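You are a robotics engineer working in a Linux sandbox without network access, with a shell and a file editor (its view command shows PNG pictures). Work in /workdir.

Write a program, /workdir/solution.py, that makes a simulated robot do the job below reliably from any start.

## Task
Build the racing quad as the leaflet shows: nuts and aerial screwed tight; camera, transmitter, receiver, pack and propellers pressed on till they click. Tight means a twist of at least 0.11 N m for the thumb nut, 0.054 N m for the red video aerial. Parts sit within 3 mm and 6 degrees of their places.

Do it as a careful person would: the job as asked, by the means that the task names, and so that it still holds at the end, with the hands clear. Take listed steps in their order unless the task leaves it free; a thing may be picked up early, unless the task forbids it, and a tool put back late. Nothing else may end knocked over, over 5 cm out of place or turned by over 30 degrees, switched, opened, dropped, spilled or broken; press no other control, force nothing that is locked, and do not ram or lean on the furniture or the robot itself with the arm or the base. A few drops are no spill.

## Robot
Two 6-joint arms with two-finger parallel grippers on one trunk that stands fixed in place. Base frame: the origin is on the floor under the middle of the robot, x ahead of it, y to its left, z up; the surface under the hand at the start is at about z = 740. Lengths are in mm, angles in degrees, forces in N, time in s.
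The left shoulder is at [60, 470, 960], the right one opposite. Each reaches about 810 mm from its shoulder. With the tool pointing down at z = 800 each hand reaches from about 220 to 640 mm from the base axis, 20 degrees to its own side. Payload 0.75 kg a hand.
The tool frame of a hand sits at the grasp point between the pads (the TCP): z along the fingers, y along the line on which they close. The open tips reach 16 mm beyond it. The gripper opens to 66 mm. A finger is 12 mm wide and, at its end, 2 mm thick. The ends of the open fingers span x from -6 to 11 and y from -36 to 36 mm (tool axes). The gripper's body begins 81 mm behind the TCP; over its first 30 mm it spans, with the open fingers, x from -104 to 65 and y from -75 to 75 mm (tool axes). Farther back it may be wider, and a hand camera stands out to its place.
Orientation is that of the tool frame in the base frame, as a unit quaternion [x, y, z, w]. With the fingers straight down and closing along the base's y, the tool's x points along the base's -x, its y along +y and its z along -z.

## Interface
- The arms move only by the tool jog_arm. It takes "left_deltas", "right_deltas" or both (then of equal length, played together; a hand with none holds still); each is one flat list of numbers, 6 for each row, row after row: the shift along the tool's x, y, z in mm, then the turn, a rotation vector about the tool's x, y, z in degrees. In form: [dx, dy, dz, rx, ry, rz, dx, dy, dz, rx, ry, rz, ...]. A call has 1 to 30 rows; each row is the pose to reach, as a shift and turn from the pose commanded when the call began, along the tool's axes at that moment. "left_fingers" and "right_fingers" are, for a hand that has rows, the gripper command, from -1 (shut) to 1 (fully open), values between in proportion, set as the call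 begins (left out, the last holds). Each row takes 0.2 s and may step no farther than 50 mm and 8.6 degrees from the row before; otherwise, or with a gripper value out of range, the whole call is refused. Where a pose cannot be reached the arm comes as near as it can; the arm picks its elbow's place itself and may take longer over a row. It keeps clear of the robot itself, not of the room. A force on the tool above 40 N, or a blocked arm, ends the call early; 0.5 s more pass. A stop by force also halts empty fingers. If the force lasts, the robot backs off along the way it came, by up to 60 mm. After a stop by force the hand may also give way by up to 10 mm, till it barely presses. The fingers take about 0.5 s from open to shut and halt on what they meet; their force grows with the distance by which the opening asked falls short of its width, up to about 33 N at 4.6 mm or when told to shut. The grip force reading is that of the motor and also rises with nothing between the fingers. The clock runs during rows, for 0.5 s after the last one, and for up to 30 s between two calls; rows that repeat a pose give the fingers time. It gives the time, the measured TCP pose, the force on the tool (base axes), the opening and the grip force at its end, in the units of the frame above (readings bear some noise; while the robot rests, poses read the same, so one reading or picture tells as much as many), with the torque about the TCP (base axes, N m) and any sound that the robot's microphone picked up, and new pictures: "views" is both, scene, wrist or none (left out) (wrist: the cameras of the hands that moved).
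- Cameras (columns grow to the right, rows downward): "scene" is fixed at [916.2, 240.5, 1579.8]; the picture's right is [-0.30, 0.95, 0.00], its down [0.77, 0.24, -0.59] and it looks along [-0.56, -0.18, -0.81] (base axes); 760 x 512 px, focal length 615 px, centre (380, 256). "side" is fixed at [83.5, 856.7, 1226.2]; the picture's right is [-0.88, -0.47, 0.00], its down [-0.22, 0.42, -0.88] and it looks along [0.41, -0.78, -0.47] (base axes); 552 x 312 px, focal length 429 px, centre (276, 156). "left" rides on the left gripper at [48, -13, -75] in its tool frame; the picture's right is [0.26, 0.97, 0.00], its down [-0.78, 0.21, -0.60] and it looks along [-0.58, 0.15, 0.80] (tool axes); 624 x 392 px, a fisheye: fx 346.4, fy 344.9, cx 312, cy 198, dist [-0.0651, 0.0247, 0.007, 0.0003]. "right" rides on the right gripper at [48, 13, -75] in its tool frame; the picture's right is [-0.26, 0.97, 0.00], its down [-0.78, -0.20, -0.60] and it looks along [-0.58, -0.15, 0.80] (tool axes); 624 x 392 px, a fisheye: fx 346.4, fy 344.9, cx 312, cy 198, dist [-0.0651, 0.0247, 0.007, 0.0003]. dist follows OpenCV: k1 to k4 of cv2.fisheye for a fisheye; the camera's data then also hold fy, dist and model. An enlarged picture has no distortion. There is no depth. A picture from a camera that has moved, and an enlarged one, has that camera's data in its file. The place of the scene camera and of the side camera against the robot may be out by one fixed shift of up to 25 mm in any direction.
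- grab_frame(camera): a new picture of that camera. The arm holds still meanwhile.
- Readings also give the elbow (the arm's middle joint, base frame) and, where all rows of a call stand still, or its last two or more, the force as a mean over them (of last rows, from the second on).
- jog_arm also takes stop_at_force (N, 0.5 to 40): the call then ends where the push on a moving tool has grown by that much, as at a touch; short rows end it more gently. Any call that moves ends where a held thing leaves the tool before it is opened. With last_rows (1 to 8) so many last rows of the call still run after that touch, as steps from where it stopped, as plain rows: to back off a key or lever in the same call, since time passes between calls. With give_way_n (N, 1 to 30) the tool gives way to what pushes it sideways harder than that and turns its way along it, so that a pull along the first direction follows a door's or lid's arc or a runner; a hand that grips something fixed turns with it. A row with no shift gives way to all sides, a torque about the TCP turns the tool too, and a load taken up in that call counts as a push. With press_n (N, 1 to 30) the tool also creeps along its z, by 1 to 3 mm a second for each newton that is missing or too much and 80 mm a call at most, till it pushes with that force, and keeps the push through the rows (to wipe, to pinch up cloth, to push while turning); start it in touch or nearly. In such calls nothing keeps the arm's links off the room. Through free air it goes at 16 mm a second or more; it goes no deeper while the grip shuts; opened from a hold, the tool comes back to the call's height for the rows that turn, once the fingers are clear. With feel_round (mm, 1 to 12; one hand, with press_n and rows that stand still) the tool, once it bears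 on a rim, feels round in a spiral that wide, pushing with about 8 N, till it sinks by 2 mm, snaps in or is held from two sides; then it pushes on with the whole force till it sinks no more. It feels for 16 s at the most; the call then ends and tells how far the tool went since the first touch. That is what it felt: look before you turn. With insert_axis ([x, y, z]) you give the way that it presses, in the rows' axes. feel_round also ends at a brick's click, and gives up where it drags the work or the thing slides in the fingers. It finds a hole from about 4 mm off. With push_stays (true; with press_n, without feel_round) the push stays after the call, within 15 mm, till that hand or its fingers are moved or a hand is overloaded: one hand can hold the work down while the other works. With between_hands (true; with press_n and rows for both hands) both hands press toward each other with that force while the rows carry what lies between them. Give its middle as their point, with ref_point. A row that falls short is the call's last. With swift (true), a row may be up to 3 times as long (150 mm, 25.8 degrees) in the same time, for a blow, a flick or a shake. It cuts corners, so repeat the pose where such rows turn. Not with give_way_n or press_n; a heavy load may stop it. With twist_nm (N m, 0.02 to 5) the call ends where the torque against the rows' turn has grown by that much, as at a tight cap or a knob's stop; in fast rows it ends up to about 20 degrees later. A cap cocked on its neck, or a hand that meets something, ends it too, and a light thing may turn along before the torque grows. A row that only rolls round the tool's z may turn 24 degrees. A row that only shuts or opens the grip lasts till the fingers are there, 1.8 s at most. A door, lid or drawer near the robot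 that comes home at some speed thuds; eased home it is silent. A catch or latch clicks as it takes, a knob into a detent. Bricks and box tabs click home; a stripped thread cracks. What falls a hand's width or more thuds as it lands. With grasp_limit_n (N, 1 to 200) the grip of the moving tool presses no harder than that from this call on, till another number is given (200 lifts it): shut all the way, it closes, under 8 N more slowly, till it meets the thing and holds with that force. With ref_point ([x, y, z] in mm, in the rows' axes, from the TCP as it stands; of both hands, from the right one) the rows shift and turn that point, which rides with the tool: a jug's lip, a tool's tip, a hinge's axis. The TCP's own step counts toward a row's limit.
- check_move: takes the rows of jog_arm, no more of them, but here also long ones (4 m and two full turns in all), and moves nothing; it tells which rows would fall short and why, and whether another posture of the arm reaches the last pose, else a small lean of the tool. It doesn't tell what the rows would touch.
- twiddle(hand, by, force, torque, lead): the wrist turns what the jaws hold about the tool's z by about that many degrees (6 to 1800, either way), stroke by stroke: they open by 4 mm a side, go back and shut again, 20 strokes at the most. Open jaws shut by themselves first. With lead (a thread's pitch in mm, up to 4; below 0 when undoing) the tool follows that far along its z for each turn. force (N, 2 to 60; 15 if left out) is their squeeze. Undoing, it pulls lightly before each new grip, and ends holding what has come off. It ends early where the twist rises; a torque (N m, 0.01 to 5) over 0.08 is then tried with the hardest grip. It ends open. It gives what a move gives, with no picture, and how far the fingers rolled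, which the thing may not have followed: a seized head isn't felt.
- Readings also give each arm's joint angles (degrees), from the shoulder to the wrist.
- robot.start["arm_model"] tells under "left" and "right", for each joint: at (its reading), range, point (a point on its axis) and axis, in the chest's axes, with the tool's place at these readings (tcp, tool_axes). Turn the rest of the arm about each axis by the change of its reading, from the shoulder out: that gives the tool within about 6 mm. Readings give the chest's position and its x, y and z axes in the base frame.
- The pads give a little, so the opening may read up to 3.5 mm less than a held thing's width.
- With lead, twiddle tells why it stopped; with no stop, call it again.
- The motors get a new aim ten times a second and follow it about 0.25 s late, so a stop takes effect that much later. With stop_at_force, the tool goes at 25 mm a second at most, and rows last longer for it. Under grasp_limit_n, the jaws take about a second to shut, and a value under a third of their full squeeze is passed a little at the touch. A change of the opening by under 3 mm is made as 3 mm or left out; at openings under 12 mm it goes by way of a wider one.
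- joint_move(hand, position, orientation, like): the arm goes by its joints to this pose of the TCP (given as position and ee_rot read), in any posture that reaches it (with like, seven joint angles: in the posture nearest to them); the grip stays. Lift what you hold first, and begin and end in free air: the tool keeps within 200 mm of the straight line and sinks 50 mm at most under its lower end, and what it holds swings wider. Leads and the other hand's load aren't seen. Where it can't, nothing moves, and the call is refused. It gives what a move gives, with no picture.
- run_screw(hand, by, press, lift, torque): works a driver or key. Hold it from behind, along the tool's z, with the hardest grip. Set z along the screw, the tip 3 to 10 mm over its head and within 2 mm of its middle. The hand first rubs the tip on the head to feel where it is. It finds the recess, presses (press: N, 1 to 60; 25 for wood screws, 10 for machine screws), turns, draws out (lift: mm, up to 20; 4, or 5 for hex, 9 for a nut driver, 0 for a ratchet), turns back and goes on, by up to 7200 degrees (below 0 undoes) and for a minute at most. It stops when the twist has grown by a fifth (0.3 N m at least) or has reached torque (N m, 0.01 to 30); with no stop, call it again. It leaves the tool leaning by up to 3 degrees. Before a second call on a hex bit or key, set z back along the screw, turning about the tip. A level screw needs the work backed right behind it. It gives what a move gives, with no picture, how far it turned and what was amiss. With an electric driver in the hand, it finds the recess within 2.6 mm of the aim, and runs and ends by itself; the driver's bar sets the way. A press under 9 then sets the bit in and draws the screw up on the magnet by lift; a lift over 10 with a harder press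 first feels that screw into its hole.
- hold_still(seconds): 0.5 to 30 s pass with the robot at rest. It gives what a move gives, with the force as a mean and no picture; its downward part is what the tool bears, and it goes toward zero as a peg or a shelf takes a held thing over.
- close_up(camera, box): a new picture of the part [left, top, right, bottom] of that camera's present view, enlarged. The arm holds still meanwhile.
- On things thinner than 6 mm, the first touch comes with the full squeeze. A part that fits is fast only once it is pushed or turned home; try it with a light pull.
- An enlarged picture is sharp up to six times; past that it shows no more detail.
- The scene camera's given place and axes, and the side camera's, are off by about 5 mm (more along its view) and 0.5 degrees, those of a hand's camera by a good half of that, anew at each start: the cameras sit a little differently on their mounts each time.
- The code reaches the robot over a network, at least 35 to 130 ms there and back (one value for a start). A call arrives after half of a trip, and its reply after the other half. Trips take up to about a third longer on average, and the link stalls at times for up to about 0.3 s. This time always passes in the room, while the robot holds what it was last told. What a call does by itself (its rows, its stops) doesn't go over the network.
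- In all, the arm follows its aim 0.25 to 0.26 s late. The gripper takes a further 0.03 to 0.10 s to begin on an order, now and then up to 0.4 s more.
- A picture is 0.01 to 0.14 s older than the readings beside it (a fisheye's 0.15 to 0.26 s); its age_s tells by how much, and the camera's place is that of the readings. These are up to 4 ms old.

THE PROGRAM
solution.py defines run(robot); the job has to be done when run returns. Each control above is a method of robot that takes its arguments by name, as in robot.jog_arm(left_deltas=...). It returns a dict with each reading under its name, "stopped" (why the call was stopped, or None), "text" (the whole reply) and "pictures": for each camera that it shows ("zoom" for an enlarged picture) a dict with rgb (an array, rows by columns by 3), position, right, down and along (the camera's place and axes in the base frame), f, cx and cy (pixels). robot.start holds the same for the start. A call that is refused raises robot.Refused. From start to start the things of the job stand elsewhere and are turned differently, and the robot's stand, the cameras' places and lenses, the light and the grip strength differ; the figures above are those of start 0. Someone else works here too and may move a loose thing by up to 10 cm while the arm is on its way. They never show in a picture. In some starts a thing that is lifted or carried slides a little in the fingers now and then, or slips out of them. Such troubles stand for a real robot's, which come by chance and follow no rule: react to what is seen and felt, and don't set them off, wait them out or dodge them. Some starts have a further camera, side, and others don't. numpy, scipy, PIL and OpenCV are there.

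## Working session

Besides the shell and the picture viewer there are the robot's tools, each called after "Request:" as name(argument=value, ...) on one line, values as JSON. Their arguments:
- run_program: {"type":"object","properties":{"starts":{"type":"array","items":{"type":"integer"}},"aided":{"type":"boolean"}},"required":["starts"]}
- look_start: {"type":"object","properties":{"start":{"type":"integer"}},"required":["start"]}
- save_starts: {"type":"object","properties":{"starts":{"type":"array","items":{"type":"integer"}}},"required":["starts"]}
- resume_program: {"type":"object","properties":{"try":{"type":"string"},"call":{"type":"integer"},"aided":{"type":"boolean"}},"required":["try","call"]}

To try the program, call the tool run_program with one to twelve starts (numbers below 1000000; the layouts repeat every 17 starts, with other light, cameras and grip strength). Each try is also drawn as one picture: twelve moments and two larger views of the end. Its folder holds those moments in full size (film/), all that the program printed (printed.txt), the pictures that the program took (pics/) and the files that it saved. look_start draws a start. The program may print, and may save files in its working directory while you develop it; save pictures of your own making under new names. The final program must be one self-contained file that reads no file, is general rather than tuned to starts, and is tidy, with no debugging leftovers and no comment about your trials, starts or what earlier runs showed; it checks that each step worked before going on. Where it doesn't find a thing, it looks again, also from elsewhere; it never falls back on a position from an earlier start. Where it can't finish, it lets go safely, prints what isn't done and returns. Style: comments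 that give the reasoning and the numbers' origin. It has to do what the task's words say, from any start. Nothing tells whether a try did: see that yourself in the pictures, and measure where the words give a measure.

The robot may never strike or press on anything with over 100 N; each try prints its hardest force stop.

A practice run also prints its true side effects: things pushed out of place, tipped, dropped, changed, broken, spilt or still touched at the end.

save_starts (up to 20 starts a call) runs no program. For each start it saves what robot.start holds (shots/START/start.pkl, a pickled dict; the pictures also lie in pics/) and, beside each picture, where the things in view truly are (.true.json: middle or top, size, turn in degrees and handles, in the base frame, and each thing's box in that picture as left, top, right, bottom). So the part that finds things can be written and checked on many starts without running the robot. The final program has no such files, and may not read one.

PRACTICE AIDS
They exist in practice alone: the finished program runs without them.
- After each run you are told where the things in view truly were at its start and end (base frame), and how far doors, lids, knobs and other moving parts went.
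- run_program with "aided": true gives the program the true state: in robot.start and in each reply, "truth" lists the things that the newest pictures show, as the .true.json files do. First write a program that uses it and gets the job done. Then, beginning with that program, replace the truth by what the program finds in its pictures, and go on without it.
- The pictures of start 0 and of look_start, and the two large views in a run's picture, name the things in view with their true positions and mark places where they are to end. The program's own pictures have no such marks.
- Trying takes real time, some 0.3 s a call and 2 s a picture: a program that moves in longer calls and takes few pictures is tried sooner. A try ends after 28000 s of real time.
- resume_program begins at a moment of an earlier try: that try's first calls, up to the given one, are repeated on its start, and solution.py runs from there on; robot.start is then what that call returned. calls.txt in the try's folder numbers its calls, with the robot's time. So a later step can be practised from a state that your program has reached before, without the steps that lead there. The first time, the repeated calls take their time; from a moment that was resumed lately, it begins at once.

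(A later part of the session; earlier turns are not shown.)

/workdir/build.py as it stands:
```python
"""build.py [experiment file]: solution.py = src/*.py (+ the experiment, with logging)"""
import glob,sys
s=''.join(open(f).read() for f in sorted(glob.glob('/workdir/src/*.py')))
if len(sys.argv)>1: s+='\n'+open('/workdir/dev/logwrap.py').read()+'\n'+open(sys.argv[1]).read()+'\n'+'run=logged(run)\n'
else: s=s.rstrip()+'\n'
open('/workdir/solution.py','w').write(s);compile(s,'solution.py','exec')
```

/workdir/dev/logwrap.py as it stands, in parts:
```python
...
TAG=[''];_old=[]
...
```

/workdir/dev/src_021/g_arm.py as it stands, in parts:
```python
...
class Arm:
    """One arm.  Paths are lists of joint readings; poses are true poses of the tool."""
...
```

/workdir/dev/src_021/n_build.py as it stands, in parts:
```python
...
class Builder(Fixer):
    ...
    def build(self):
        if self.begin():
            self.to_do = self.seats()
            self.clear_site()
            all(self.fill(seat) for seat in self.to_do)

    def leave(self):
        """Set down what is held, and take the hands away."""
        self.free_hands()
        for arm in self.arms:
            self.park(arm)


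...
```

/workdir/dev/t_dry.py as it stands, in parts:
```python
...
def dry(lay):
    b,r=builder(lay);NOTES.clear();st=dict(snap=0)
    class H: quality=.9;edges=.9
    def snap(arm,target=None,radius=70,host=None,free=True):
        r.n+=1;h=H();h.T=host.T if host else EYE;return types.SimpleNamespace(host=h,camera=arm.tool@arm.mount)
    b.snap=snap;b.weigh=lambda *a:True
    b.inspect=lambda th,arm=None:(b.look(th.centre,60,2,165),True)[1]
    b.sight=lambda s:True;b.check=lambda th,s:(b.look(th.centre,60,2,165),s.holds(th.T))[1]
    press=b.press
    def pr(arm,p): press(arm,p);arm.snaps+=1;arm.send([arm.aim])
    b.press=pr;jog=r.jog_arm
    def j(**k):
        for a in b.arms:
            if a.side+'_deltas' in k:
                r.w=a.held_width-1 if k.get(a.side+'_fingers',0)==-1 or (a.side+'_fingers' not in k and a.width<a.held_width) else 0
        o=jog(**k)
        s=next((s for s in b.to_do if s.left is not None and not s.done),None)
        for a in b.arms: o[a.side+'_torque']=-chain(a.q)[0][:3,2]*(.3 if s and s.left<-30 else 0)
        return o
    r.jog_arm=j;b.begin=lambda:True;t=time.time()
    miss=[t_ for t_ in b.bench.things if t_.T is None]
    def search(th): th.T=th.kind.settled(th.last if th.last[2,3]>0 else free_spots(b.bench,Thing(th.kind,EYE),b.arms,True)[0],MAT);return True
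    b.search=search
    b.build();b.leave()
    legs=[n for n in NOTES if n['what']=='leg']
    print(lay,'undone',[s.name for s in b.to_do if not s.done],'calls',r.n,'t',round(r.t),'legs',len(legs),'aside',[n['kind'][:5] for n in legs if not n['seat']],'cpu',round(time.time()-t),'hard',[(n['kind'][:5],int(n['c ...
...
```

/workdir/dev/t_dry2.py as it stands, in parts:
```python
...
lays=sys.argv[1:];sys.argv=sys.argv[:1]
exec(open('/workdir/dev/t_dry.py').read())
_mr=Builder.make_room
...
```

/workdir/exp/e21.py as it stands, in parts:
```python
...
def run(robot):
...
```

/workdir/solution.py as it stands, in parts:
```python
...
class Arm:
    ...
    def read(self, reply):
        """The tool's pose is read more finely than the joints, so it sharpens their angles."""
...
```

Request:
run_program(starts=[1,2,3,5,6,7,9,12,13,15,16], aided=true)

```text
start 1: the program ran to its end; ended at 0 s after 0 calls; force stops 0; side effects: none; picture: runs/021_start1/film.png
truly, at the start (base frame, mm): motor arm middle [412.0, 196.0, 768.0], turned -90.0 degrees; motor arm middle [454.0, 196.0, 768.0], turned -90.0 degrees; motor arm middle [496.0, 196.0, 768.0], turned -90.0 degrees; motor arm middle [538.0, 196.0, 768.0], turned -90.0 degrees; speed controller middle [428.0, 80.0, 753.0], turned -90.0 degrees; flight controller middle [589.0, 10.0, 753.0], turned -18.0 degrees; top plate middle [408.0, 56.0, 763.0], turned 97.0 degrees; nose camera middle [512.0, 17.0, 758.0], turned -121.0 degrees; video transmitter middle [395.0, -202.0, 760.0], turned 148.0 degrees; thumb nut middle [381.0, -62.0, 754.0], turned 13.0 degrees; thumb nut middle [582.0, -218.0, 754.0], turned -130.0 degrees; thumb nut middle [620.0, -419.0, 754.0], turned -51.0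 degrees; thumb nut middle [552.0, -232.0, 754.0], turned -172.0 degrees; satellite receiver middle [616.0, 68.0, 755.0], turned 59.0 degrees; yellow race pack middle [510.0, -299.0, 762.0], turned 6.0 degrees; red video aerial middle [610.0, -370.0, 786.0], turned -90.0 degrees
truly, at the end (base frame, mm): motor arm middle [412.0, 196.0, 768.0], turned -90.0 degrees; motor arm middle [454.0, 196.0, 768.0], turned -90.0 degrees; motor arm middle [496.0, 196.0, 768.0], turned -90.0 degrees; motor arm middle [538.0, 196.0, 768.0], turned -90.0 degrees; speed controller middle [428.0, 80.0, 753.0], turned -90.0 degrees; flight controller middle [589.0, 10.0, 753.0], turned -18.0 degrees; top plate middle [408.0, 56.0, 763.0], turned 97.0 degrees; nose camera middle [512.0, 17.0, 758.0], turned -121.0 degrees; video transmitter middle [395.0, -202.0, 760.0], turned 148.0 degrees; thumb nut middle [381.0, -62.0, 754.0], turned 13.0 degrees; thumb nut middle [582.0, -218.0, 754.0], turned -130.0 degrees; thumb nut middle [620.0, -419.0, 754.0], turned -51.0 degrees; thumb nut middle [552.0, -232.0, 754.0], turned -172.0 degrees; satellite receiver middle [616.0, 68.0, 755.0], turned 59.0 degrees; yellow race pack middle [510.0, -299.0, 762.0], turned 6.0 degrees; red video aerial middle [610.0, -370.0, 786.0], turned -90.0 degrees
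Traceback (most recent call last):
  File "solution.py", line 3084, in r
    try: run(_R[0])
         ~~~^^^^^^^
  File "solution.py", line 3110, in run
    lay=layout(robot);print('layout',lay)
        ^^^^^^
NameError: name 'layout' is not defined. Did you mean: 'about'?

cpu 2 MB 169

start 2: the program ran to its end; ended at 0 s after 0 calls; force stops 0; side effects: none; picture: runs/021_start2/film.png
truly, at the start (base frame, mm): motor arm middle [604.0, 375.0, 761.0], turned 174.0 degrees; motor arm middle [354.0, 296.0, 768.0], turned -90.0 degrees; motor arm middle [396.0, 296.0, 768.0], turned -90.0 degrees; motor arm middle [438.0, 296.0, 768.0], turned -90.0 degrees; speed controller middle [274.0, 45.0, 751.0], turned 84.0 degrees; flight controller middle [509.0, 243.0, 753.0], turned -177.0 degrees; top plate middle [476.0, 111.0, 755.0], turned 80.0 degrees; nose camera middle [307.0, 361.0, 758.0], turned 140.0 degrees; video transmitter middle [269.0, 239.0, 751.0], turned 137.0 degrees; thumb nut middle [393.0, -155.0, 754.0], turned 70.0 degrees; thumb nut middle [287.0, -100.0, 754.0], turned 77.0 degrees; thumb nut middle [472.0, -404.0, 745.0], turned -149.0 degrees; thumb nut middle [561.0, 31.0, 754.0], turned -101.0 degrees; satellite receiver middle [398.0, 197.0, 755.0], turned -166.0 degrees; yellow race pack middle [504.0, -139.0, 762.0], turned -100.0 degrees; red video aerial middle [510.0, -270.0, 786.0], turned -90.0 degrees
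truly, at the end (base frame, mm): motor arm middle [604.0, 375.0, 761.0], turned 174.0 degrees; motor arm middle [354.0, 296.0, 768.0], turned -90.0 degrees; motor arm middle [396.0, 296.0, 768.0], turned -90.0 degrees; motor arm middle [438.0, 296.0, 768.0], turned -90.0 degrees; speed controller middle [274.0, 45.0, 751.0], turned 84.0 degrees; flight controller middle [509.0, 243.0, 753.0], turned -177.0 degrees; top plate middle [476.0, 111.0, 755.0], turned 80.0 degrees; nose camera middle [307.0, 361.0, 758.0], turned 140.0 degrees; video transmitter middle [269.0, 239.0, 751.0], turned 137.0 degrees; thumb nut middle [393.0, -155.0, 754.0], turned 70.0 degrees; thumb nut middle [287.0, -100.0, 754.0], turned 77.0 degrees; thumb nut middle [472.0, -404.0, 745.0], turned -149.0 degrees; thumb nut middle [561.0, 31.0, 754.0], turned -101.0 degrees; satellite receiver middle [398.0, 197.0, 755.0], turned -166.0 degrees; yellow race pack middle [504.0, -139.0, 762.0], turned -100.0 degrees; red video aerial middle [510.0, -270.0, 786.0], turned -90.0 degrees
Traceback (most recent call last):
  File "solution.py", line 3084, in r
    try: run(_R[0])
         ~~~^^^^^^^
  File "solution.py", line 3110, in run
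    lay=layout(robot);print('layout',lay)
        ^^^^^^
NameError: name 'layout' is not defined. Did you mean: 'about'?

cpu 2 MB 168

start 3: the program ran to its end; ended at 0 s after 0 calls; force stops 0; side effects: none; picture: runs/021_start3/film.png
truly, at the start (base frame, mm): motor arm middle [290.0, 305.0, 750.0], turned -90.0 degrees; motor arm middle [404.0, 246.0, 768.0], turned -90.0 degrees; motor arm middle [446.0, 246.0, 768.0], turned -90.0 degrees; motor arm middle [488.0, 246.0, 768.0], turned -90.0 degrees; speed controller middle [505.0, 64.0, 753.0], turned -53.0 degrees; flight controller middle [612.0, 50.0, 753.0], turned 115.0 degrees; top plate middle [570.0, 254.0, 763.0], turned 0.0 degrees; nose camera middle [329.0, -108.0, 758.0], turned -171.0 degrees; video transmitter middle [434.0, 140.0, 760.0], turned -96.0 degrees; thumb nut middle [493.0, -231.0, 754.0], turned -16.0 degrees; thumb nut middle [371.0, -120.0, 754.0], turned -134.0 degrees; thumb nut middle [331.0, -3.0, 754.0], turned 49.0 degrees; thumb nut middle [497.0, -188.0, 754.0], turned 100.0 degrees; satellite receiver middle [508.0, 160.0, 755.0], turned -166.0 degrees; yellow race pack middle [613.0, -132.0, 762.0], turned 175.0 degrees; red video aerial middle [560.0, -320.0, 786.0], turned -90.0 degrees
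truly, at the end (base frame, mm): motor arm middle [290.0, 305.0, 750.0], turned -90.0 degrees; motor arm middle [404.0, 246.0, 768.0], turned -90.0 degrees; motor arm middle [446.0, 246.0, 768.0], turned -90.0 degrees; motor arm middle [488.0, 246.0, 768.0], turned -90.0 degrees; speed controller middle [505.0, 64.0, 753.0], turned -53.0 degrees; flight controller middle [612.0, 50.0, 753.0], turned 115.0 degrees; top plate middle [570.0, 254.0, 763.0], turned 0.0 degrees; nose camera middle [329.0, -108.0, 758.0], turned -171.0 degrees; video transmitter middle [434.0, 140.0, 760.0], turned -96.0 degrees; thumb nut middle [493.0, -231.0, 754.0], turned -16.0 degrees; thumb nut middle [371.0, -120.0, 754.0], turned -134.0 degrees; thumb nut middle [331.0, -3.0, 754.0], turned 49.0 degrees; thumb nut middle [497.0, -188.0, 754.0], turned 100.0 degrees; satellite receiver middle [508.0, 160.0, 755.0], turned -166.0 degrees; yellow race pack middle [613.0, -132.0, 762.0], turned 175.0 degrees; red video aerial middle [560.0, -320.0, 786.0], turned -90.0 degrees
Traceback (most recent call last):
  File "solution.py", line 3084, in r
    try: run(_R[0])
         ~~~^^^^^^^
  File "solution.py", line 3110, in run
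    lay=layout(robot);print('layout',lay)
        ^^^^^^
NameError: name 'layout' is not defined. Did you mean: 'about'?

cpu 2 MB 169

start 5: the program ran to its end; ended at 0 s after 0 calls; force stops 0; side effects: none; picture: runs/021_start5/film.png
truly, at the start (base frame, mm): motor arm middle [316.0, 328.0, 756.0], turned 94.0 degrees; motor arm middle [531.0, 217.0, 765.0], turned -77.0 degrees; motor arm middle [446.0, 346.0, 768.0], turned -90.0 degrees; motor arm middle [488.0, 346.0, 768.0], turned -90.0 degrees; speed controller middle [318.0, 232.0, 752.0], turned 93.0 degrees; flight controller middle [458.0, 197.0, 753.0], turned 69.0 degrees; top plate middle [353.0, 225.0, 763.0], turned -88.0 degrees; nose camera middle [319.0, 167.0, 754.0], turned -179.0 degrees; video transmitter middle [608.0, 136.0, 760.0], turned 38.0 degrees; thumb nut middle [594.0, 23.0, 754.0], turned -133.0 degrees; thumb nut middle [398.0, -156.0, 754.0], turned -173.0 degrees; thumb nut middle [382.0, 178.0, 754.0], turned 57.0 degrees; thumb nut middle [559.0, -305.0, 754.0], turned -106.0 degrees; satellite receiver middle [594.0, -42.0, 755.0], turned 8.0 degrees; yellow race pack middle [483.0, -103.0, 762.0], turned -59.0 degrees; red video aerial middle [560.0, -220.0, 786.0], turned -90.0 degrees
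truly, at the end (base frame, mm): motor arm middle [316.0, 328.0, 756.0], turned 94.0 degrees; motor arm middle [531.0, 217.0, 765.0], turned -77.0 degrees; motor arm middle [446.0, 346.0, 768.0], turned -90.0 degrees; motor arm middle [488.0, 346.0, 768.0], turned -90.0 degrees; speed controller middle [318.0, 232.0, 752.0], turned 93.0 degrees; flight controller middle [458.0, 197.0, 753.0], turned 69.0 degrees; top plate middle [353.0, 225.0, 763.0], turned -88.0 degrees; nose camera middle [319.0, 167.0, 754.0], turned -179.0 degrees; video transmitter middle [608.0, 136.0, 760.0], turned 38.0 degrees; thumb nut middle [594.0, 23.0, 754.0], turned -133.0 degrees; thumb nut middle [398.0, -156.0, 754.0], turned -173.0 degrees; thumb nut middle [382.0, 178.0, 754.0], turned 57.0 degrees; thumb nut middle [559.0, -305.0, 754.0], turned -106.0 degrees; satellite receiver middle [594.0, -42.0, 755.0], turned 8.0 degrees; yellow race pack middle [483.0, -103.0, 762.0], turned -59.0 degrees; red video aerial middle [560.0, -220.0, 786.0], turned -90.0 degrees
Traceback (most recent call last):
  File "solution.py", line 3084, in r
    try: run(_R[0])
         ~~~^^^^^^^
  File "solution.py", line 3110, in run
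    lay=layout(robot);print('layout',lay)
        ^^^^^^
NameError: name 'layout' is not defined. Did you mean: 'about'?

cpu 2 MB 169

start 6: the program ran to its end; ended at 0 s after 0 calls; force stops 0; side effects: none; picture: runs/021_start6/film.png
truly, at the start (base frame, mm): motor arm middle [312.0, 196.0, 768.0], turned -90.0 degrees; motor arm middle [354.0, 196.0, 768.0], turned -90.0 degrees; motor arm middle [396.0, 196.0, 768.0], turned -90.0 degrees; motor arm middle [438.0, 196.0, 768.0], turned -90.0 degrees; speed controller middle [290.0, -106.0, 753.0], turned -150.0 degrees; flight controller middle [339.0, 16.0, 753.0], turned -107.0 degrees; top plate middle [520.0, 204.0, 763.0], turned 0.0 degrees; nose camera middle [269.0, 31.0, 753.0], turned 180.0 degrees; video transmitter middle [489.0, 35.0, 760.0], turned -66.0 degrees; thumb nut middle [546.0, -184.0, 754.0], turned 53.0 degrees; thumb nut middle [460.0, -215.0, 754.0], turned 166.0 degrees; thumb nut middle [267.0, -337.0, 745.0], turned 18.0 degrees; thumb nut middle [484.0, -484.0, 754.0], turned 23.0 degrees; satellite receiver middle [557.0, 81.0, 755.0], turned 177.0 degrees; yellow race pack middle [409.0, -268.0, 762.0], turned 90.0 degrees; red video aerial middle [510.0, -370.0, 786.0], turned -90.0 degrees
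truly, at the end (base frame, mm): motor arm middle [312.0, 196.0, 768.0], turned -90.0 degrees; motor arm middle [354.0, 196.0, 768.0], turned -90.0 degrees; motor arm middle [396.0, 196.0, 768.0], turned -90.0 degrees; motor arm middle [438.0, 196.0, 768.0], turned -90.0 degrees; speed controller middle [290.0, -106.0, 753.0], turned -150.0 degrees; flight controller middle [339.0, 16.0, 753.0], turned -107.0 degrees; top plate middle [520.0, 204.0, 763.0], turned 0.0 degrees; nose camera middle [269.0, 31.0, 753.0], turned 180.0 degrees; video transmitter middle [489.0, 35.0, 760.0], turned -66.0 degrees; thumb nut middle [546.0, -184.0, 754.0], turned 53.0 degrees; thumb nut middle [460.0, -215.0, 754.0], turned 166.0 degrees; thumb nut middle [267.0, -337.0, 745.0], turned 18.0 degrees; thumb nut middle [484.0, -484.0, 754.0], turned 23.0 degrees; satellite receiver middle [557.0, 81.0, 755.0], turned 177.0 degrees; yellow race pack middle [409.0, -268.0, 762.0], turned 90.0 degrees; red video aerial middle [510.0, -370.0, 786.0], turned -90.0 degrees
Traceback (most recent call last):
  File "solution.py", line 3084, in r
    try: run(_R[0])
         ~~~^^^^^^^
  File "solution.py", line 3110, in run
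    lay=layout(robot);print('layout',lay)
        ^^^^^^
NameError: name 'layout' is not defined. Did you mean: 'about'?

cpu 2 MB 168

start 7: the program ran to its end; ended at 0 s after 0 calls; force stops 0; side effects: none; picture: runs/021_start7/film.png
truly, at the start (base frame, mm): motor arm middle [304.0, 239.0, 759.0], turned -148.0 degrees; motor arm middle [303.0, 107.0, 765.0], turned 118.0 degrees; motor arm middle [396.0, 246.0, 768.0], turned -90.0 degrees; motor arm middle [438.0, 246.0, 768.0], turned -90.0 degrees; speed controller middle [280.0, -113.0, 753.0], turned 85.0 degrees; flight controller middle [396.0, 80.0, 753.0], turned -111.0 degrees; top plate middle [520.0, 255.0, 763.0], turned 0.0 degrees; nose camera middle [461.0, 67.0, 758.0], turned 167.0 degrees; video transmitter middle [480.0, -229.0, 760.0], turned -170.0 degrees; thumb nut middle [437.0, -223.0, 754.0], turned -159.0 degrees; thumb nut middle [485.0, -453.0, 746.0], turned 2.0 degrees; thumb nut middle [480.0, -188.0, 754.0], turned -116.0 degrees; thumb nut middle [538.0, -215.0, 754.0], turned -94.0 degrees; satellite receiver middle [559.0, 104.0, 755.0], turned -58.0 degrees; yellow race pack middle [266.0, -299.0, 758.0], turned 177.0 degrees; red video aerial middle [510.0, -320.0, 786.0], turned -90.0 degrees
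truly, at the end (base frame, mm): motor arm middle [304.0, 239.0, 759.0], turned -148.0 degrees; motor arm middle [303.0, 107.0, 765.0], turned 118.0 degrees; motor arm middle [396.0, 246.0, 768.0], turned -90.0 degrees; motor arm middle [438.0, 246.0, 768.0], turned -90.0 degrees; speed controller middle [280.0, -113.0, 753.0], turned 85.0 degrees; flight controller middle [396.0, 80.0, 753.0], turned -111.0 degrees; top plate middle [520.0, 255.0, 763.0], turned 0.0 degrees; nose camera middle [461.0, 67.0, 758.0], turned 167.0 degrees; video transmitter middle [480.0, -229.0, 760.0], turned -170.0 degrees; thumb nut middle [437.0, -223.0, 754.0], turned -159.0 degrees; thumb nut middle [485.0, -453.0, 746.0], turned 2.0 degrees; thumb nut middle [480.0, -188.0, 754.0], turned -116.0 degrees; thumb nut middle [538.0, -215.0, 754.0], turned -94.0 degrees; satellite receiver middle [559.0, 104.0, 755.0], turned -58.0 degrees; yellow race pack middle [266.0, -299.0, 758.0], turned 177.0 degrees; red video aerial middle [510.0, -320.0, 786.0], turned -90.0 degrees
Traceback (most recent call last):
  File "solution.py", line 3084, in r
    try: run(_R[0])
         ~~~^^^^^^^
  File "solution.py", line 3110, in run
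    lay=layout(robot);print('layout',lay)
        ^^^^^^
NameError: name 'layout' is not defined. Did you mean: 'about'?

cpu 2 MB 169

start 9: the program ran to its end; ended at 0 s after 0 calls; force stops 0; side effects: none; picture: runs/021_start9/film.png
truly, at the start (base frame, mm): motor arm middle [362.0, 178.0, 754.0], turned 107.0 degrees; motor arm middle [454.0, 246.0, 768.0], turned -90.0 degrees; motor arm middle [496.0, 246.0, 768.0], turned -90.0 degrees; motor arm middle [538.0, 246.0, 768.0], turned -90.0 degrees; speed controller middle [492.0, 61.0, 753.0], turned -176.0 degrees; flight controller middle [551.0, 141.0, 753.0], turned -91.0 degrees; top plate middle [620.0, 254.0, 763.0], turned 0.0 degrees; nose camera middle [367.0, -108.0, 755.0], turned 147.0 degrees; video transmitter middle [565.0, 334.0, 760.0], turned 67.0 degrees; thumb nut middle [521.0, -199.0, 754.0], turned -142.0 degrees; thumb nut middle [616.0, -351.0, 754.0], turned -91.0 degrees; thumb nut middle [448.0, -162.0, 754.0], turned -54.0 degrees; thumb nut middle [368.0, -406.0, 745.0], turned 88.0 degrees; satellite receiver middle [643.0, 98.0, 755.0], turned -117.0 degrees; yellow race pack middle [367.0, -27.0, 758.0], turned 0.0 degrees; red video aerial middle [610.0, -320.0, 786.0], turned -90.0 degrees
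truly, at the end (base frame, mm): motor arm middle [362.0, 178.0, 754.0], turned 107.0 degrees; motor arm middle [454.0, 246.0, 768.0], turned -90.0 degrees; motor arm middle [496.0, 246.0, 768.0], turned -90.0 degrees; motor arm middle [538.0, 246.0, 768.0], turned -90.0 degrees; speed controller middle [492.0, 61.0, 753.0], turned -176.0 degrees; flight controller middle [551.0, 141.0, 753.0], turned -91.0 degrees; top plate middle [620.0, 254.0, 763.0], turned 0.0 degrees; nose camera middle [367.0, -108.0, 755.0], turned 147.0 degrees; video transmitter middle [565.0, 334.0, 760.0], turned 67.0 degrees; thumb nut middle [521.0, -199.0, 754.0], turned -142.0 degrees; thumb nut middle [616.0, -351.0, 754.0], turned -91.0 degrees; thumb nut middle [448.0, -162.0, 754.0], turned -54.0 degrees; thumb nut middle [368.0, -406.0, 745.0], turned 88.0 degrees; satellite receiver middle [643.0, 98.0, 755.0], turned -117.0 degrees; yellow race pack middle [367.0, -27.0, 758.0], turned 0.0 degrees; red video aerial middle [610.0, -320.0, 786.0], turned -90.0 degrees
Traceback (most recent call last):
  File "solution.py", line 3084, in r
    try: run(_R[0])
         ~~~^^^^^^^
  File "solution.py", line 3110, in run
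    lay=layout(robot);print('layout',lay)
        ^^^^^^
NameError: name 'layout' is not defined. Did you mean: 'about'?

cpu 2 MB 169

start 12: the program ran to its end; ended at 0 s after 0 calls; force stops 0; side effects: none; picture: runs/021_start12/film.png
truly, at the start (base frame, mm): motor arm middle [318.0, 193.0, 756.0], turned -91.0 degrees; motor arm middle [494.0, 131.0, 765.0], turned 30.0 degrees; motor arm middle [446.0, 246.0, 768.0], turned -90.0 degrees; motor arm middle [488.0, 246.0, 768.0], turned -90.0 degrees; speed controller middle [367.0, 29.0, 753.0], turned 113.0 degrees; flight controller middle [601.0, 109.0, 753.0], turned 167.0 degrees; top plate middle [570.0, 254.0, 763.0], turned 0.0 degrees; nose camera middle [568.0, 48.0, 758.0], turned 77.0 degrees; video transmitter middle [306.0, -87.0, 752.0], turned -97.0 degrees; thumb nut middle [403.0, -248.0, 754.0], turned 43.0 degrees; thumb nut middle [368.0, -92.0, 754.0], turned 8.0 degrees; thumb nut middle [613.0, -187.0, 754.0], turned -142.0 degrees; thumb nut middle [604.0, -133.0, 754.0], turned -54.0 degrees; satellite receiver middle [539.0, -131.0, 755.0], turned -166.0 degrees; yellow race pack middle [471.0, -181.0, 762.0], turned -137.0 degrees; red video aerial middle [560.0, -320.0, 786.0], turned -90.0 degrees
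truly, at the end (base frame, mm): motor arm middle [318.0, 193.0, 756.0], turned -91.0 degrees; motor arm middle [494.0, 131.0, 765.0], turned 30.0 degrees; motor arm middle [446.0, 246.0, 768.0], turned -90.0 degrees; motor arm middle [488.0, 246.0, 768.0], turned -90.0 degrees; speed controller middle [367.0, 29.0, 753.0], turned 113.0 degrees; flight controller middle [601.0, 109.0, 753.0], turned 167.0 degrees; top plate middle [570.0, 254.0, 763.0], turned 0.0 degrees; nose camera middle [568.0, 48.0, 758.0], turned 77.0 degrees; video transmitter middle [306.0, -87.0, 752.0], turned -97.0 degrees; thumb nut middle [403.0, -248.0, 754.0], turned 43.0 degrees; thumb nut middle [368.0, -92.0, 754.0], turned 8.0 degrees; thumb nut middle [613.0, -187.0, 754.0], turned -142.0 degrees; thumb nut middle [604.0, -133.0, 754.0], turned -54.0 degrees; satellite receiver middle [539.0, -131.0, 755.0], turned -166.0 degrees; yellow race pack middle [471.0, -181.0, 762.0], turned -137.0 degrees; red video aerial middle [560.0, -320.0, 786.0], turned -90.0 degrees
Traceback (most recent call last):
  File "solution.py", line 3084, in r
    try: run(_R[0])
         ~~~^^^^^^^
  File "solution.py", line 3110, in run
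    lay=layout(robot);print('layout',lay)
        ^^^^^^
NameError: name 'layout' is not defined. Did you mean: 'about'?

cpu 2 MB 169

start 13: the program ran to its end; ended at 0 s after 0 calls; force stops 0; side effects: none; picture: runs/021_start13/film.png
truly, at the start (base frame, mm): motor arm middle [356.0, 271.0, 768.0], turned 86.0 degrees; motor arm middle [404.0, 246.0, 768.0], turned -90.0 degrees; motor arm middle [446.0, 246.0, 768.0], turned -90.0 degrees; motor arm middle [488.0, 246.0, 768.0], turned -90.0 degrees; speed controller middle [316.0, -21.0, 750.0], turned 121.0 degrees; flight controller middle [453.0, 148.0, 753.0], turned 77.0 degrees; top plate middle [570.0, 254.0, 763.0], turned 0.0 degrees; nose camera middle [578.0, 91.0, 758.0], turned -111.0 degrees; video transmitter middle [510.0, 354.0, 749.0], turned 174.0 degrees; thumb nut middle [524.0, 23.0, 754.0], turned -32.0 degrees; thumb nut middle [485.0, -161.0, 754.0], turned -33.0 degrees; thumb nut middle [346.0, 48.0, 754.0], turned -114.0 degrees; thumb nut middle [354.0, -130.0, 754.0], turned -73.0 degrees; satellite receiver middle [434.0, 86.0, 755.0], turned -100.0 degrees; yellow race pack middle [547.0, -169.0, 762.0], turned -139.0 degrees; red video aerial middle [560.0, -320.0, 786.0], turned -90.0 degrees
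truly, at the end (base frame, mm): motor arm middle [356.0, 271.0, 768.0], turned 86.0 degrees; motor arm middle [404.0, 246.0, 768.0], turned -90.0 degrees; motor arm middle [446.0, 246.0, 768.0], turned -90.0 degrees; motor arm middle [488.0, 246.0, 768.0], turned -90.0 degrees; speed controller middle [316.0, -21.0, 750.0], turned 121.0 degrees; flight controller middle [453.0, 148.0, 753.0], turned 77.0 degrees; top plate middle [570.0, 254.0, 763.0], turned 0.0 degrees; nose camera middle [578.0, 91.0, 758.0], turned -111.0 degrees; video transmitter middle [510.0, 354.0, 749.0], turned 174.0 degrees; thumb nut middle [524.0, 23.0, 754.0], turned -32.0 degrees; thumb nut middle [485.0, -161.0, 754.0], turned -33.0 degrees; thumb nut middle [346.0, 48.0, 754.0], turned -114.0 degrees; thumb nut middle [354.0, -130.0, 754.0], turned -73.0 degrees; satellite receiver middle [434.0, 86.0, 755.0], turned -100.0 degrees; yellow race pack middle [547.0, -169.0, 762.0], turned -139.0 degrees; red video aerial middle [560.0, -320.0, 786.0], turned -90.0 degrees
Traceback (most recent call last):
  File "solution.py", line 3084, in r
    try: run(_R[0])
         ~~~^^^^^^^
  File "solution.py", line 3110, in run
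    lay=layout(robot);print('layout',lay)
        ^^^^^^
NameError: name 'layout' is not defined. Did you mean: 'about'?

cpu 2 MB 168

start 15: the program ran to its end; ended at 0 s after 0 calls; force stops 0; side effects: none; picture: runs/021_start15/film.png
truly, at the start (base frame, mm): motor arm middle [381.0, -2.0, 762.0], turned 60.0 degrees; motor arm middle [400.0, 329.0, 762.0], turned -107.0 degrees; motor arm middle [496.0, 246.0, 768.0], turned -90.0 degrees; motor arm middle [538.0, 246.0, 768.0], turned -90.0 degrees; speed controller middle [409.0, 115.0, 753.0], turned -162.0 degrees; flight controller middle [652.0, 110.0, 753.0], turned -133.0 degrees; top plate middle [620.0, 254.0, 763.0], turned 0.0 degrees; nose camera middle [595.0, 90.0, 758.0], turned -118.0 degrees; video transmitter middle [508.0, 58.0, 760.0], turned -74.0 degrees; thumb nut middle [469.0, -242.0, 754.0], turned -163.0 degrees; thumb nut middle [369.0, -107.0, 745.0], turned -46.0 degrees; thumb nut middle [371.0, -220.0, 745.0], turned -146.0 degrees; thumb nut middle [575.0, -424.0, 754.0], turned -63.0 degrees; satellite receiver middle [371.0, 236.0, 752.0], turned 29.0 degrees; yellow race pack middle [602.0, -220.0, 762.0], turned 28.0 degrees; red video aerial middle [610.0, -320.0, 786.0], turned -90.0 degrees
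truly, at the end (base frame, mm): motor arm middle [381.0, -2.0, 762.0], turned 60.0 degrees; motor arm middle [400.0, 329.0, 762.0], turned -107.0 degrees; motor arm middle [496.0, 246.0, 768.0], turned -90.0 degrees; motor arm middle [538.0, 246.0, 768.0], turned -90.0 degrees; speed controller middle [409.0, 115.0, 753.0], turned -162.0 degrees; flight controller middle [652.0, 110.0, 753.0], turned -133.0 degrees; top plate middle [620.0, 254.0, 763.0], turned 0.0 degrees; nose camera middle [595.0, 90.0, 758.0], turned -118.0 degrees; video transmitter middle [508.0, 58.0, 760.0], turned -74.0 degrees; thumb nut middle [469.0, -242.0, 754.0], turned -163.0 degrees; thumb nut middle [369.0, -107.0, 745.0], turned -46.0 degrees; thumb nut middle [371.0, -220.0, 745.0], turned -146.0 degrees; thumb nut middle [575.0, -424.0, 754.0], turned -63.0 degrees; satellite receiver middle [371.0, 236.0, 752.0], turned 29.0 degrees; yellow race pack middle [602.0, -220.0, 762.0], turned 28.0 degrees; red video aerial middle [610.0, -320.0, 786.0], turned -90.0 degrees
Traceback (most recent call last):
  File "solution.py", line 3084, in r
    try: run(_R[0])
         ~~~^^^^^^^
  File "solution.py", line 3110, in run
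    lay=layout(robot);print('layout',lay)
        ^^^^^^
NameError: name 'layout' is not defined. Did you mean: 'about'?

cpu 2 MB 169

start 16: the program ran to its end; ended at 0 s after 0 calls; force stops 0; side effects: none; picture: runs/021_start16/film.png
truly, at the start (base frame, mm): motor arm middle [362.0, 346.0, 768.0], turned -90.0 degrees; motor arm middle [404.0, 346.0, 768.0], turned -90.0 degrees; motor arm middle [446.0, 346.0, 768.0], turned -90.0 degrees; motor arm middle [488.0, 346.0, 768.0], turned -90.0 degrees; speed controller middle [340.0, 210.0, 753.0], turned -145.0 degrees; flight controller middle [480.0, 177.0, 753.0], turned -2.0 degrees; top plate middle [570.0, 355.0, 763.0], turned 0.0 degrees; nose camera middle [356.0, 78.0, 758.0], turned -1.0 degrees; video transmitter middle [610.0, 186.0, 760.0], turned 123.0 degrees; thumb nut middle [519.0, 125.0, 754.0], turned 50.0 degrees; thumb nut middle [430.0, -110.0, 754.0], turned 23.0 degrees; thumb nut middle [510.0, -23.0, 754.0], turned 127.0 degrees; thumb nut middle [370.0, 142.0, 754.0], turned -63.0 degrees; satellite receiver middle [539.0, 173.0, 755.0], turned 12.0 degrees; yellow race pack middle [614.0, 62.0, 762.0], turned 156.0 degrees; red video aerial middle [560.0, -220.0, 786.0], turned -90.0 degrees
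truly, at the end (base frame, mm): motor arm middle [362.0, 346.0, 768.0], turned -90.0 degrees; motor arm middle [404.0, 346.0, 768.0], turned -90.0 degrees; motor arm middle [446.0, 346.0, 768.0], turned -90.0 degrees; motor arm middle [488.0, 346.0, 768.0], turned -90.0 degrees; speed controller middle [340.0, 210.0, 753.0], turned -145.0 degrees; flight controller middle [480.0, 177.0, 753.0], turned -2.0 degrees; top plate middle [570.0, 355.0, 763.0], turned 0.0 degrees; nose camera middle [356.0, 78.0, 758.0], turned -1.0 degrees; video transmitter middle [610.0, 186.0, 760.0], turned 123.0 degrees; thumb nut middle [519.0, 125.0, 754.0], turned 50.0 degrees; thumb nut middle [430.0, -110.0, 754.0], turned 23.0 degrees; thumb nut middle [510.0, -23.0, 754.0], turned 127.0 degrees; thumb nut middle [370.0, 142.0, 754.0], turned -63.0 degrees; satellite receiver middle [539.0, 173.0, 755.0], turned 12.0 degrees; yellow race pack middle [614.0, 62.0, 762.0], turned 156.0 degrees; red video aerial middle [560.0, -220.0, 786.0], turned -90.0 degrees
Traceback (most recent call last):
  File "solution.py", line 3084, in r
    try: run(_R[0])
         ~~~^^^^^^^
  File "solution.py", line 3110, in run
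    lay=layout(robot);print('layout',lay)
        ^^^^^^
NameError: name 'layout' is not defined. Did you mean: 'about'?

cpu 2 MB 168
```

```bash
cd /workdir && grep -n "def layout" -A6 exp/e20.py; head -5 exp/e20.py; python3 - <<'E'
import ast,builtins,sys
open('/workdir/dev/lint.py','w').write('''import ast,builtins,sys
t=ast.parse(open('/workdir/solution.py').read());d=set(dir(builtins))
for n in ast.walk(t):
    if isinstance(n,ast.Name) and not isinstance(n.ctx,ast.Load): d.add(n.id)
    elif isinstance(n,(ast.FunctionDef,ast.ClassDef)): d.add(n.name)
    elif isinstance(n,ast.arg): d.add(n.arg)
    elif isinstance(n,ast.alias): d.add((n.asname or n.name).split('.')[0])
    elif isinstance(n,ast.ExceptHandler) and n.name: d.add(n.name)
u={n.id for n in ast.walk(t) if isinstance(n,ast.Name) and isinstance(n.ctx,ast.Load)}
print('undefined:',sorted(u-d))
''')
E
python3 dev/lint.py
```

```text
2:def layout(robot):
3-    p=robot.start['left_position'];z={7:1053.8,11:1045.7}
4-    return min(WHERE,key=lambda k:norm(np.subtract(p[:2],WHERE[k]))+(abs(p[2]-z[k])/4 if k in z else 0))
5-A_,B_,C_=[6,8,13,14,15],[8,10,11,12],[0,1,2,3,16,17,18,19]
6-TODO={0:A_,9:A_,6:A_,13:A_,7:B_,15:B_,5:B_,2:B_,1:C_,3:C_,10:C_}
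7-def run(robot):
8-    lay=layout(robot);print('layout',lay)
WHERE={0:(384.0,242.7),1:(351.1,27.0),2:(359.6,258.3),3:(320.3,149.2),4:(359.1,214.2),5:(304.6,179.5),6:(352.2,3.4),7:(285.3,42.9),8:(382.9,229.6),9:(336.8,105.0),10:(417.2,265.7),11:(285.2,43.9),12:(334.2,111.3),13:(378.0,176.6),14:(346.0,67.8),15:(283.9,50.1),16:(380.4,246.8)}
def layout(robot):
    p=robot.start['left_position'];z={7:1053.8,11:1045.7}
    return min(WHERE,key=lambda k:norm(np.subtract(p[:2],WHERE[k]))+(abs(p[2]-z[k])/4 if k in z else 0))
A_,B_,C_=[6,8,13,14,15],[8,10,11,12],[0,1,2,3,16,17,18,19]
undefined: ['layout']
```

```bash
cd /workdir && (head -4 exp/e20.py; cat exp/e21.py) > /tmp/e && mv /tmp/e exp/e21.py && python3 build.py exp/e21.py && python3 dev/lint.py && cat > dev/t_smoke.py <<'E'
"""run an experiment's run() on the stubbed ideal robot"""
import sys
exp,lays=sys.argv[1],sys.argv[2:];sys.argv=sys.argv[:1]
src_=open('/workdir/dev/t_dry.py').read().replace('b.build();b.leave()','go(b,r,lay)')
exec(src_)
import traceback as _tb
CAP=[0];TAG=[''];checkpoint=lambda *a:None
exec(open(exp).read())
def go(b,r,lay):
    g=globals();B0=g['Builder'];g['Builder']=lambda r:b;g['layout']=lambda r:lay;Arm.zoom=lambda *a,**k:None
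    run(r);g['Builder']=B0
for lay in map(int,lays): dry(lay)
E
python3 dev/t_smoke.py exp/e21.py 13 2>&1 | tail -12 | cut -c1-300
```

```text
undefined: []
layout 13
transmitt OK True 61
aerial OK True 161
top plate OK True 225
pack OK True 255
13 undone ['motor arm', 'motor arm', 'motor arm', 'motor arm', 'speed controller', 'flight controller', 'camera', 'thumb nut', 'thumb nut', 'thumb nut', 'thumb nut', 'receiver', 'purple propeller', 'green propeller', 'green propeller', 'purple propeller'] calls 256 t 516 legs 6 aside [] cpu 20 hard 
```

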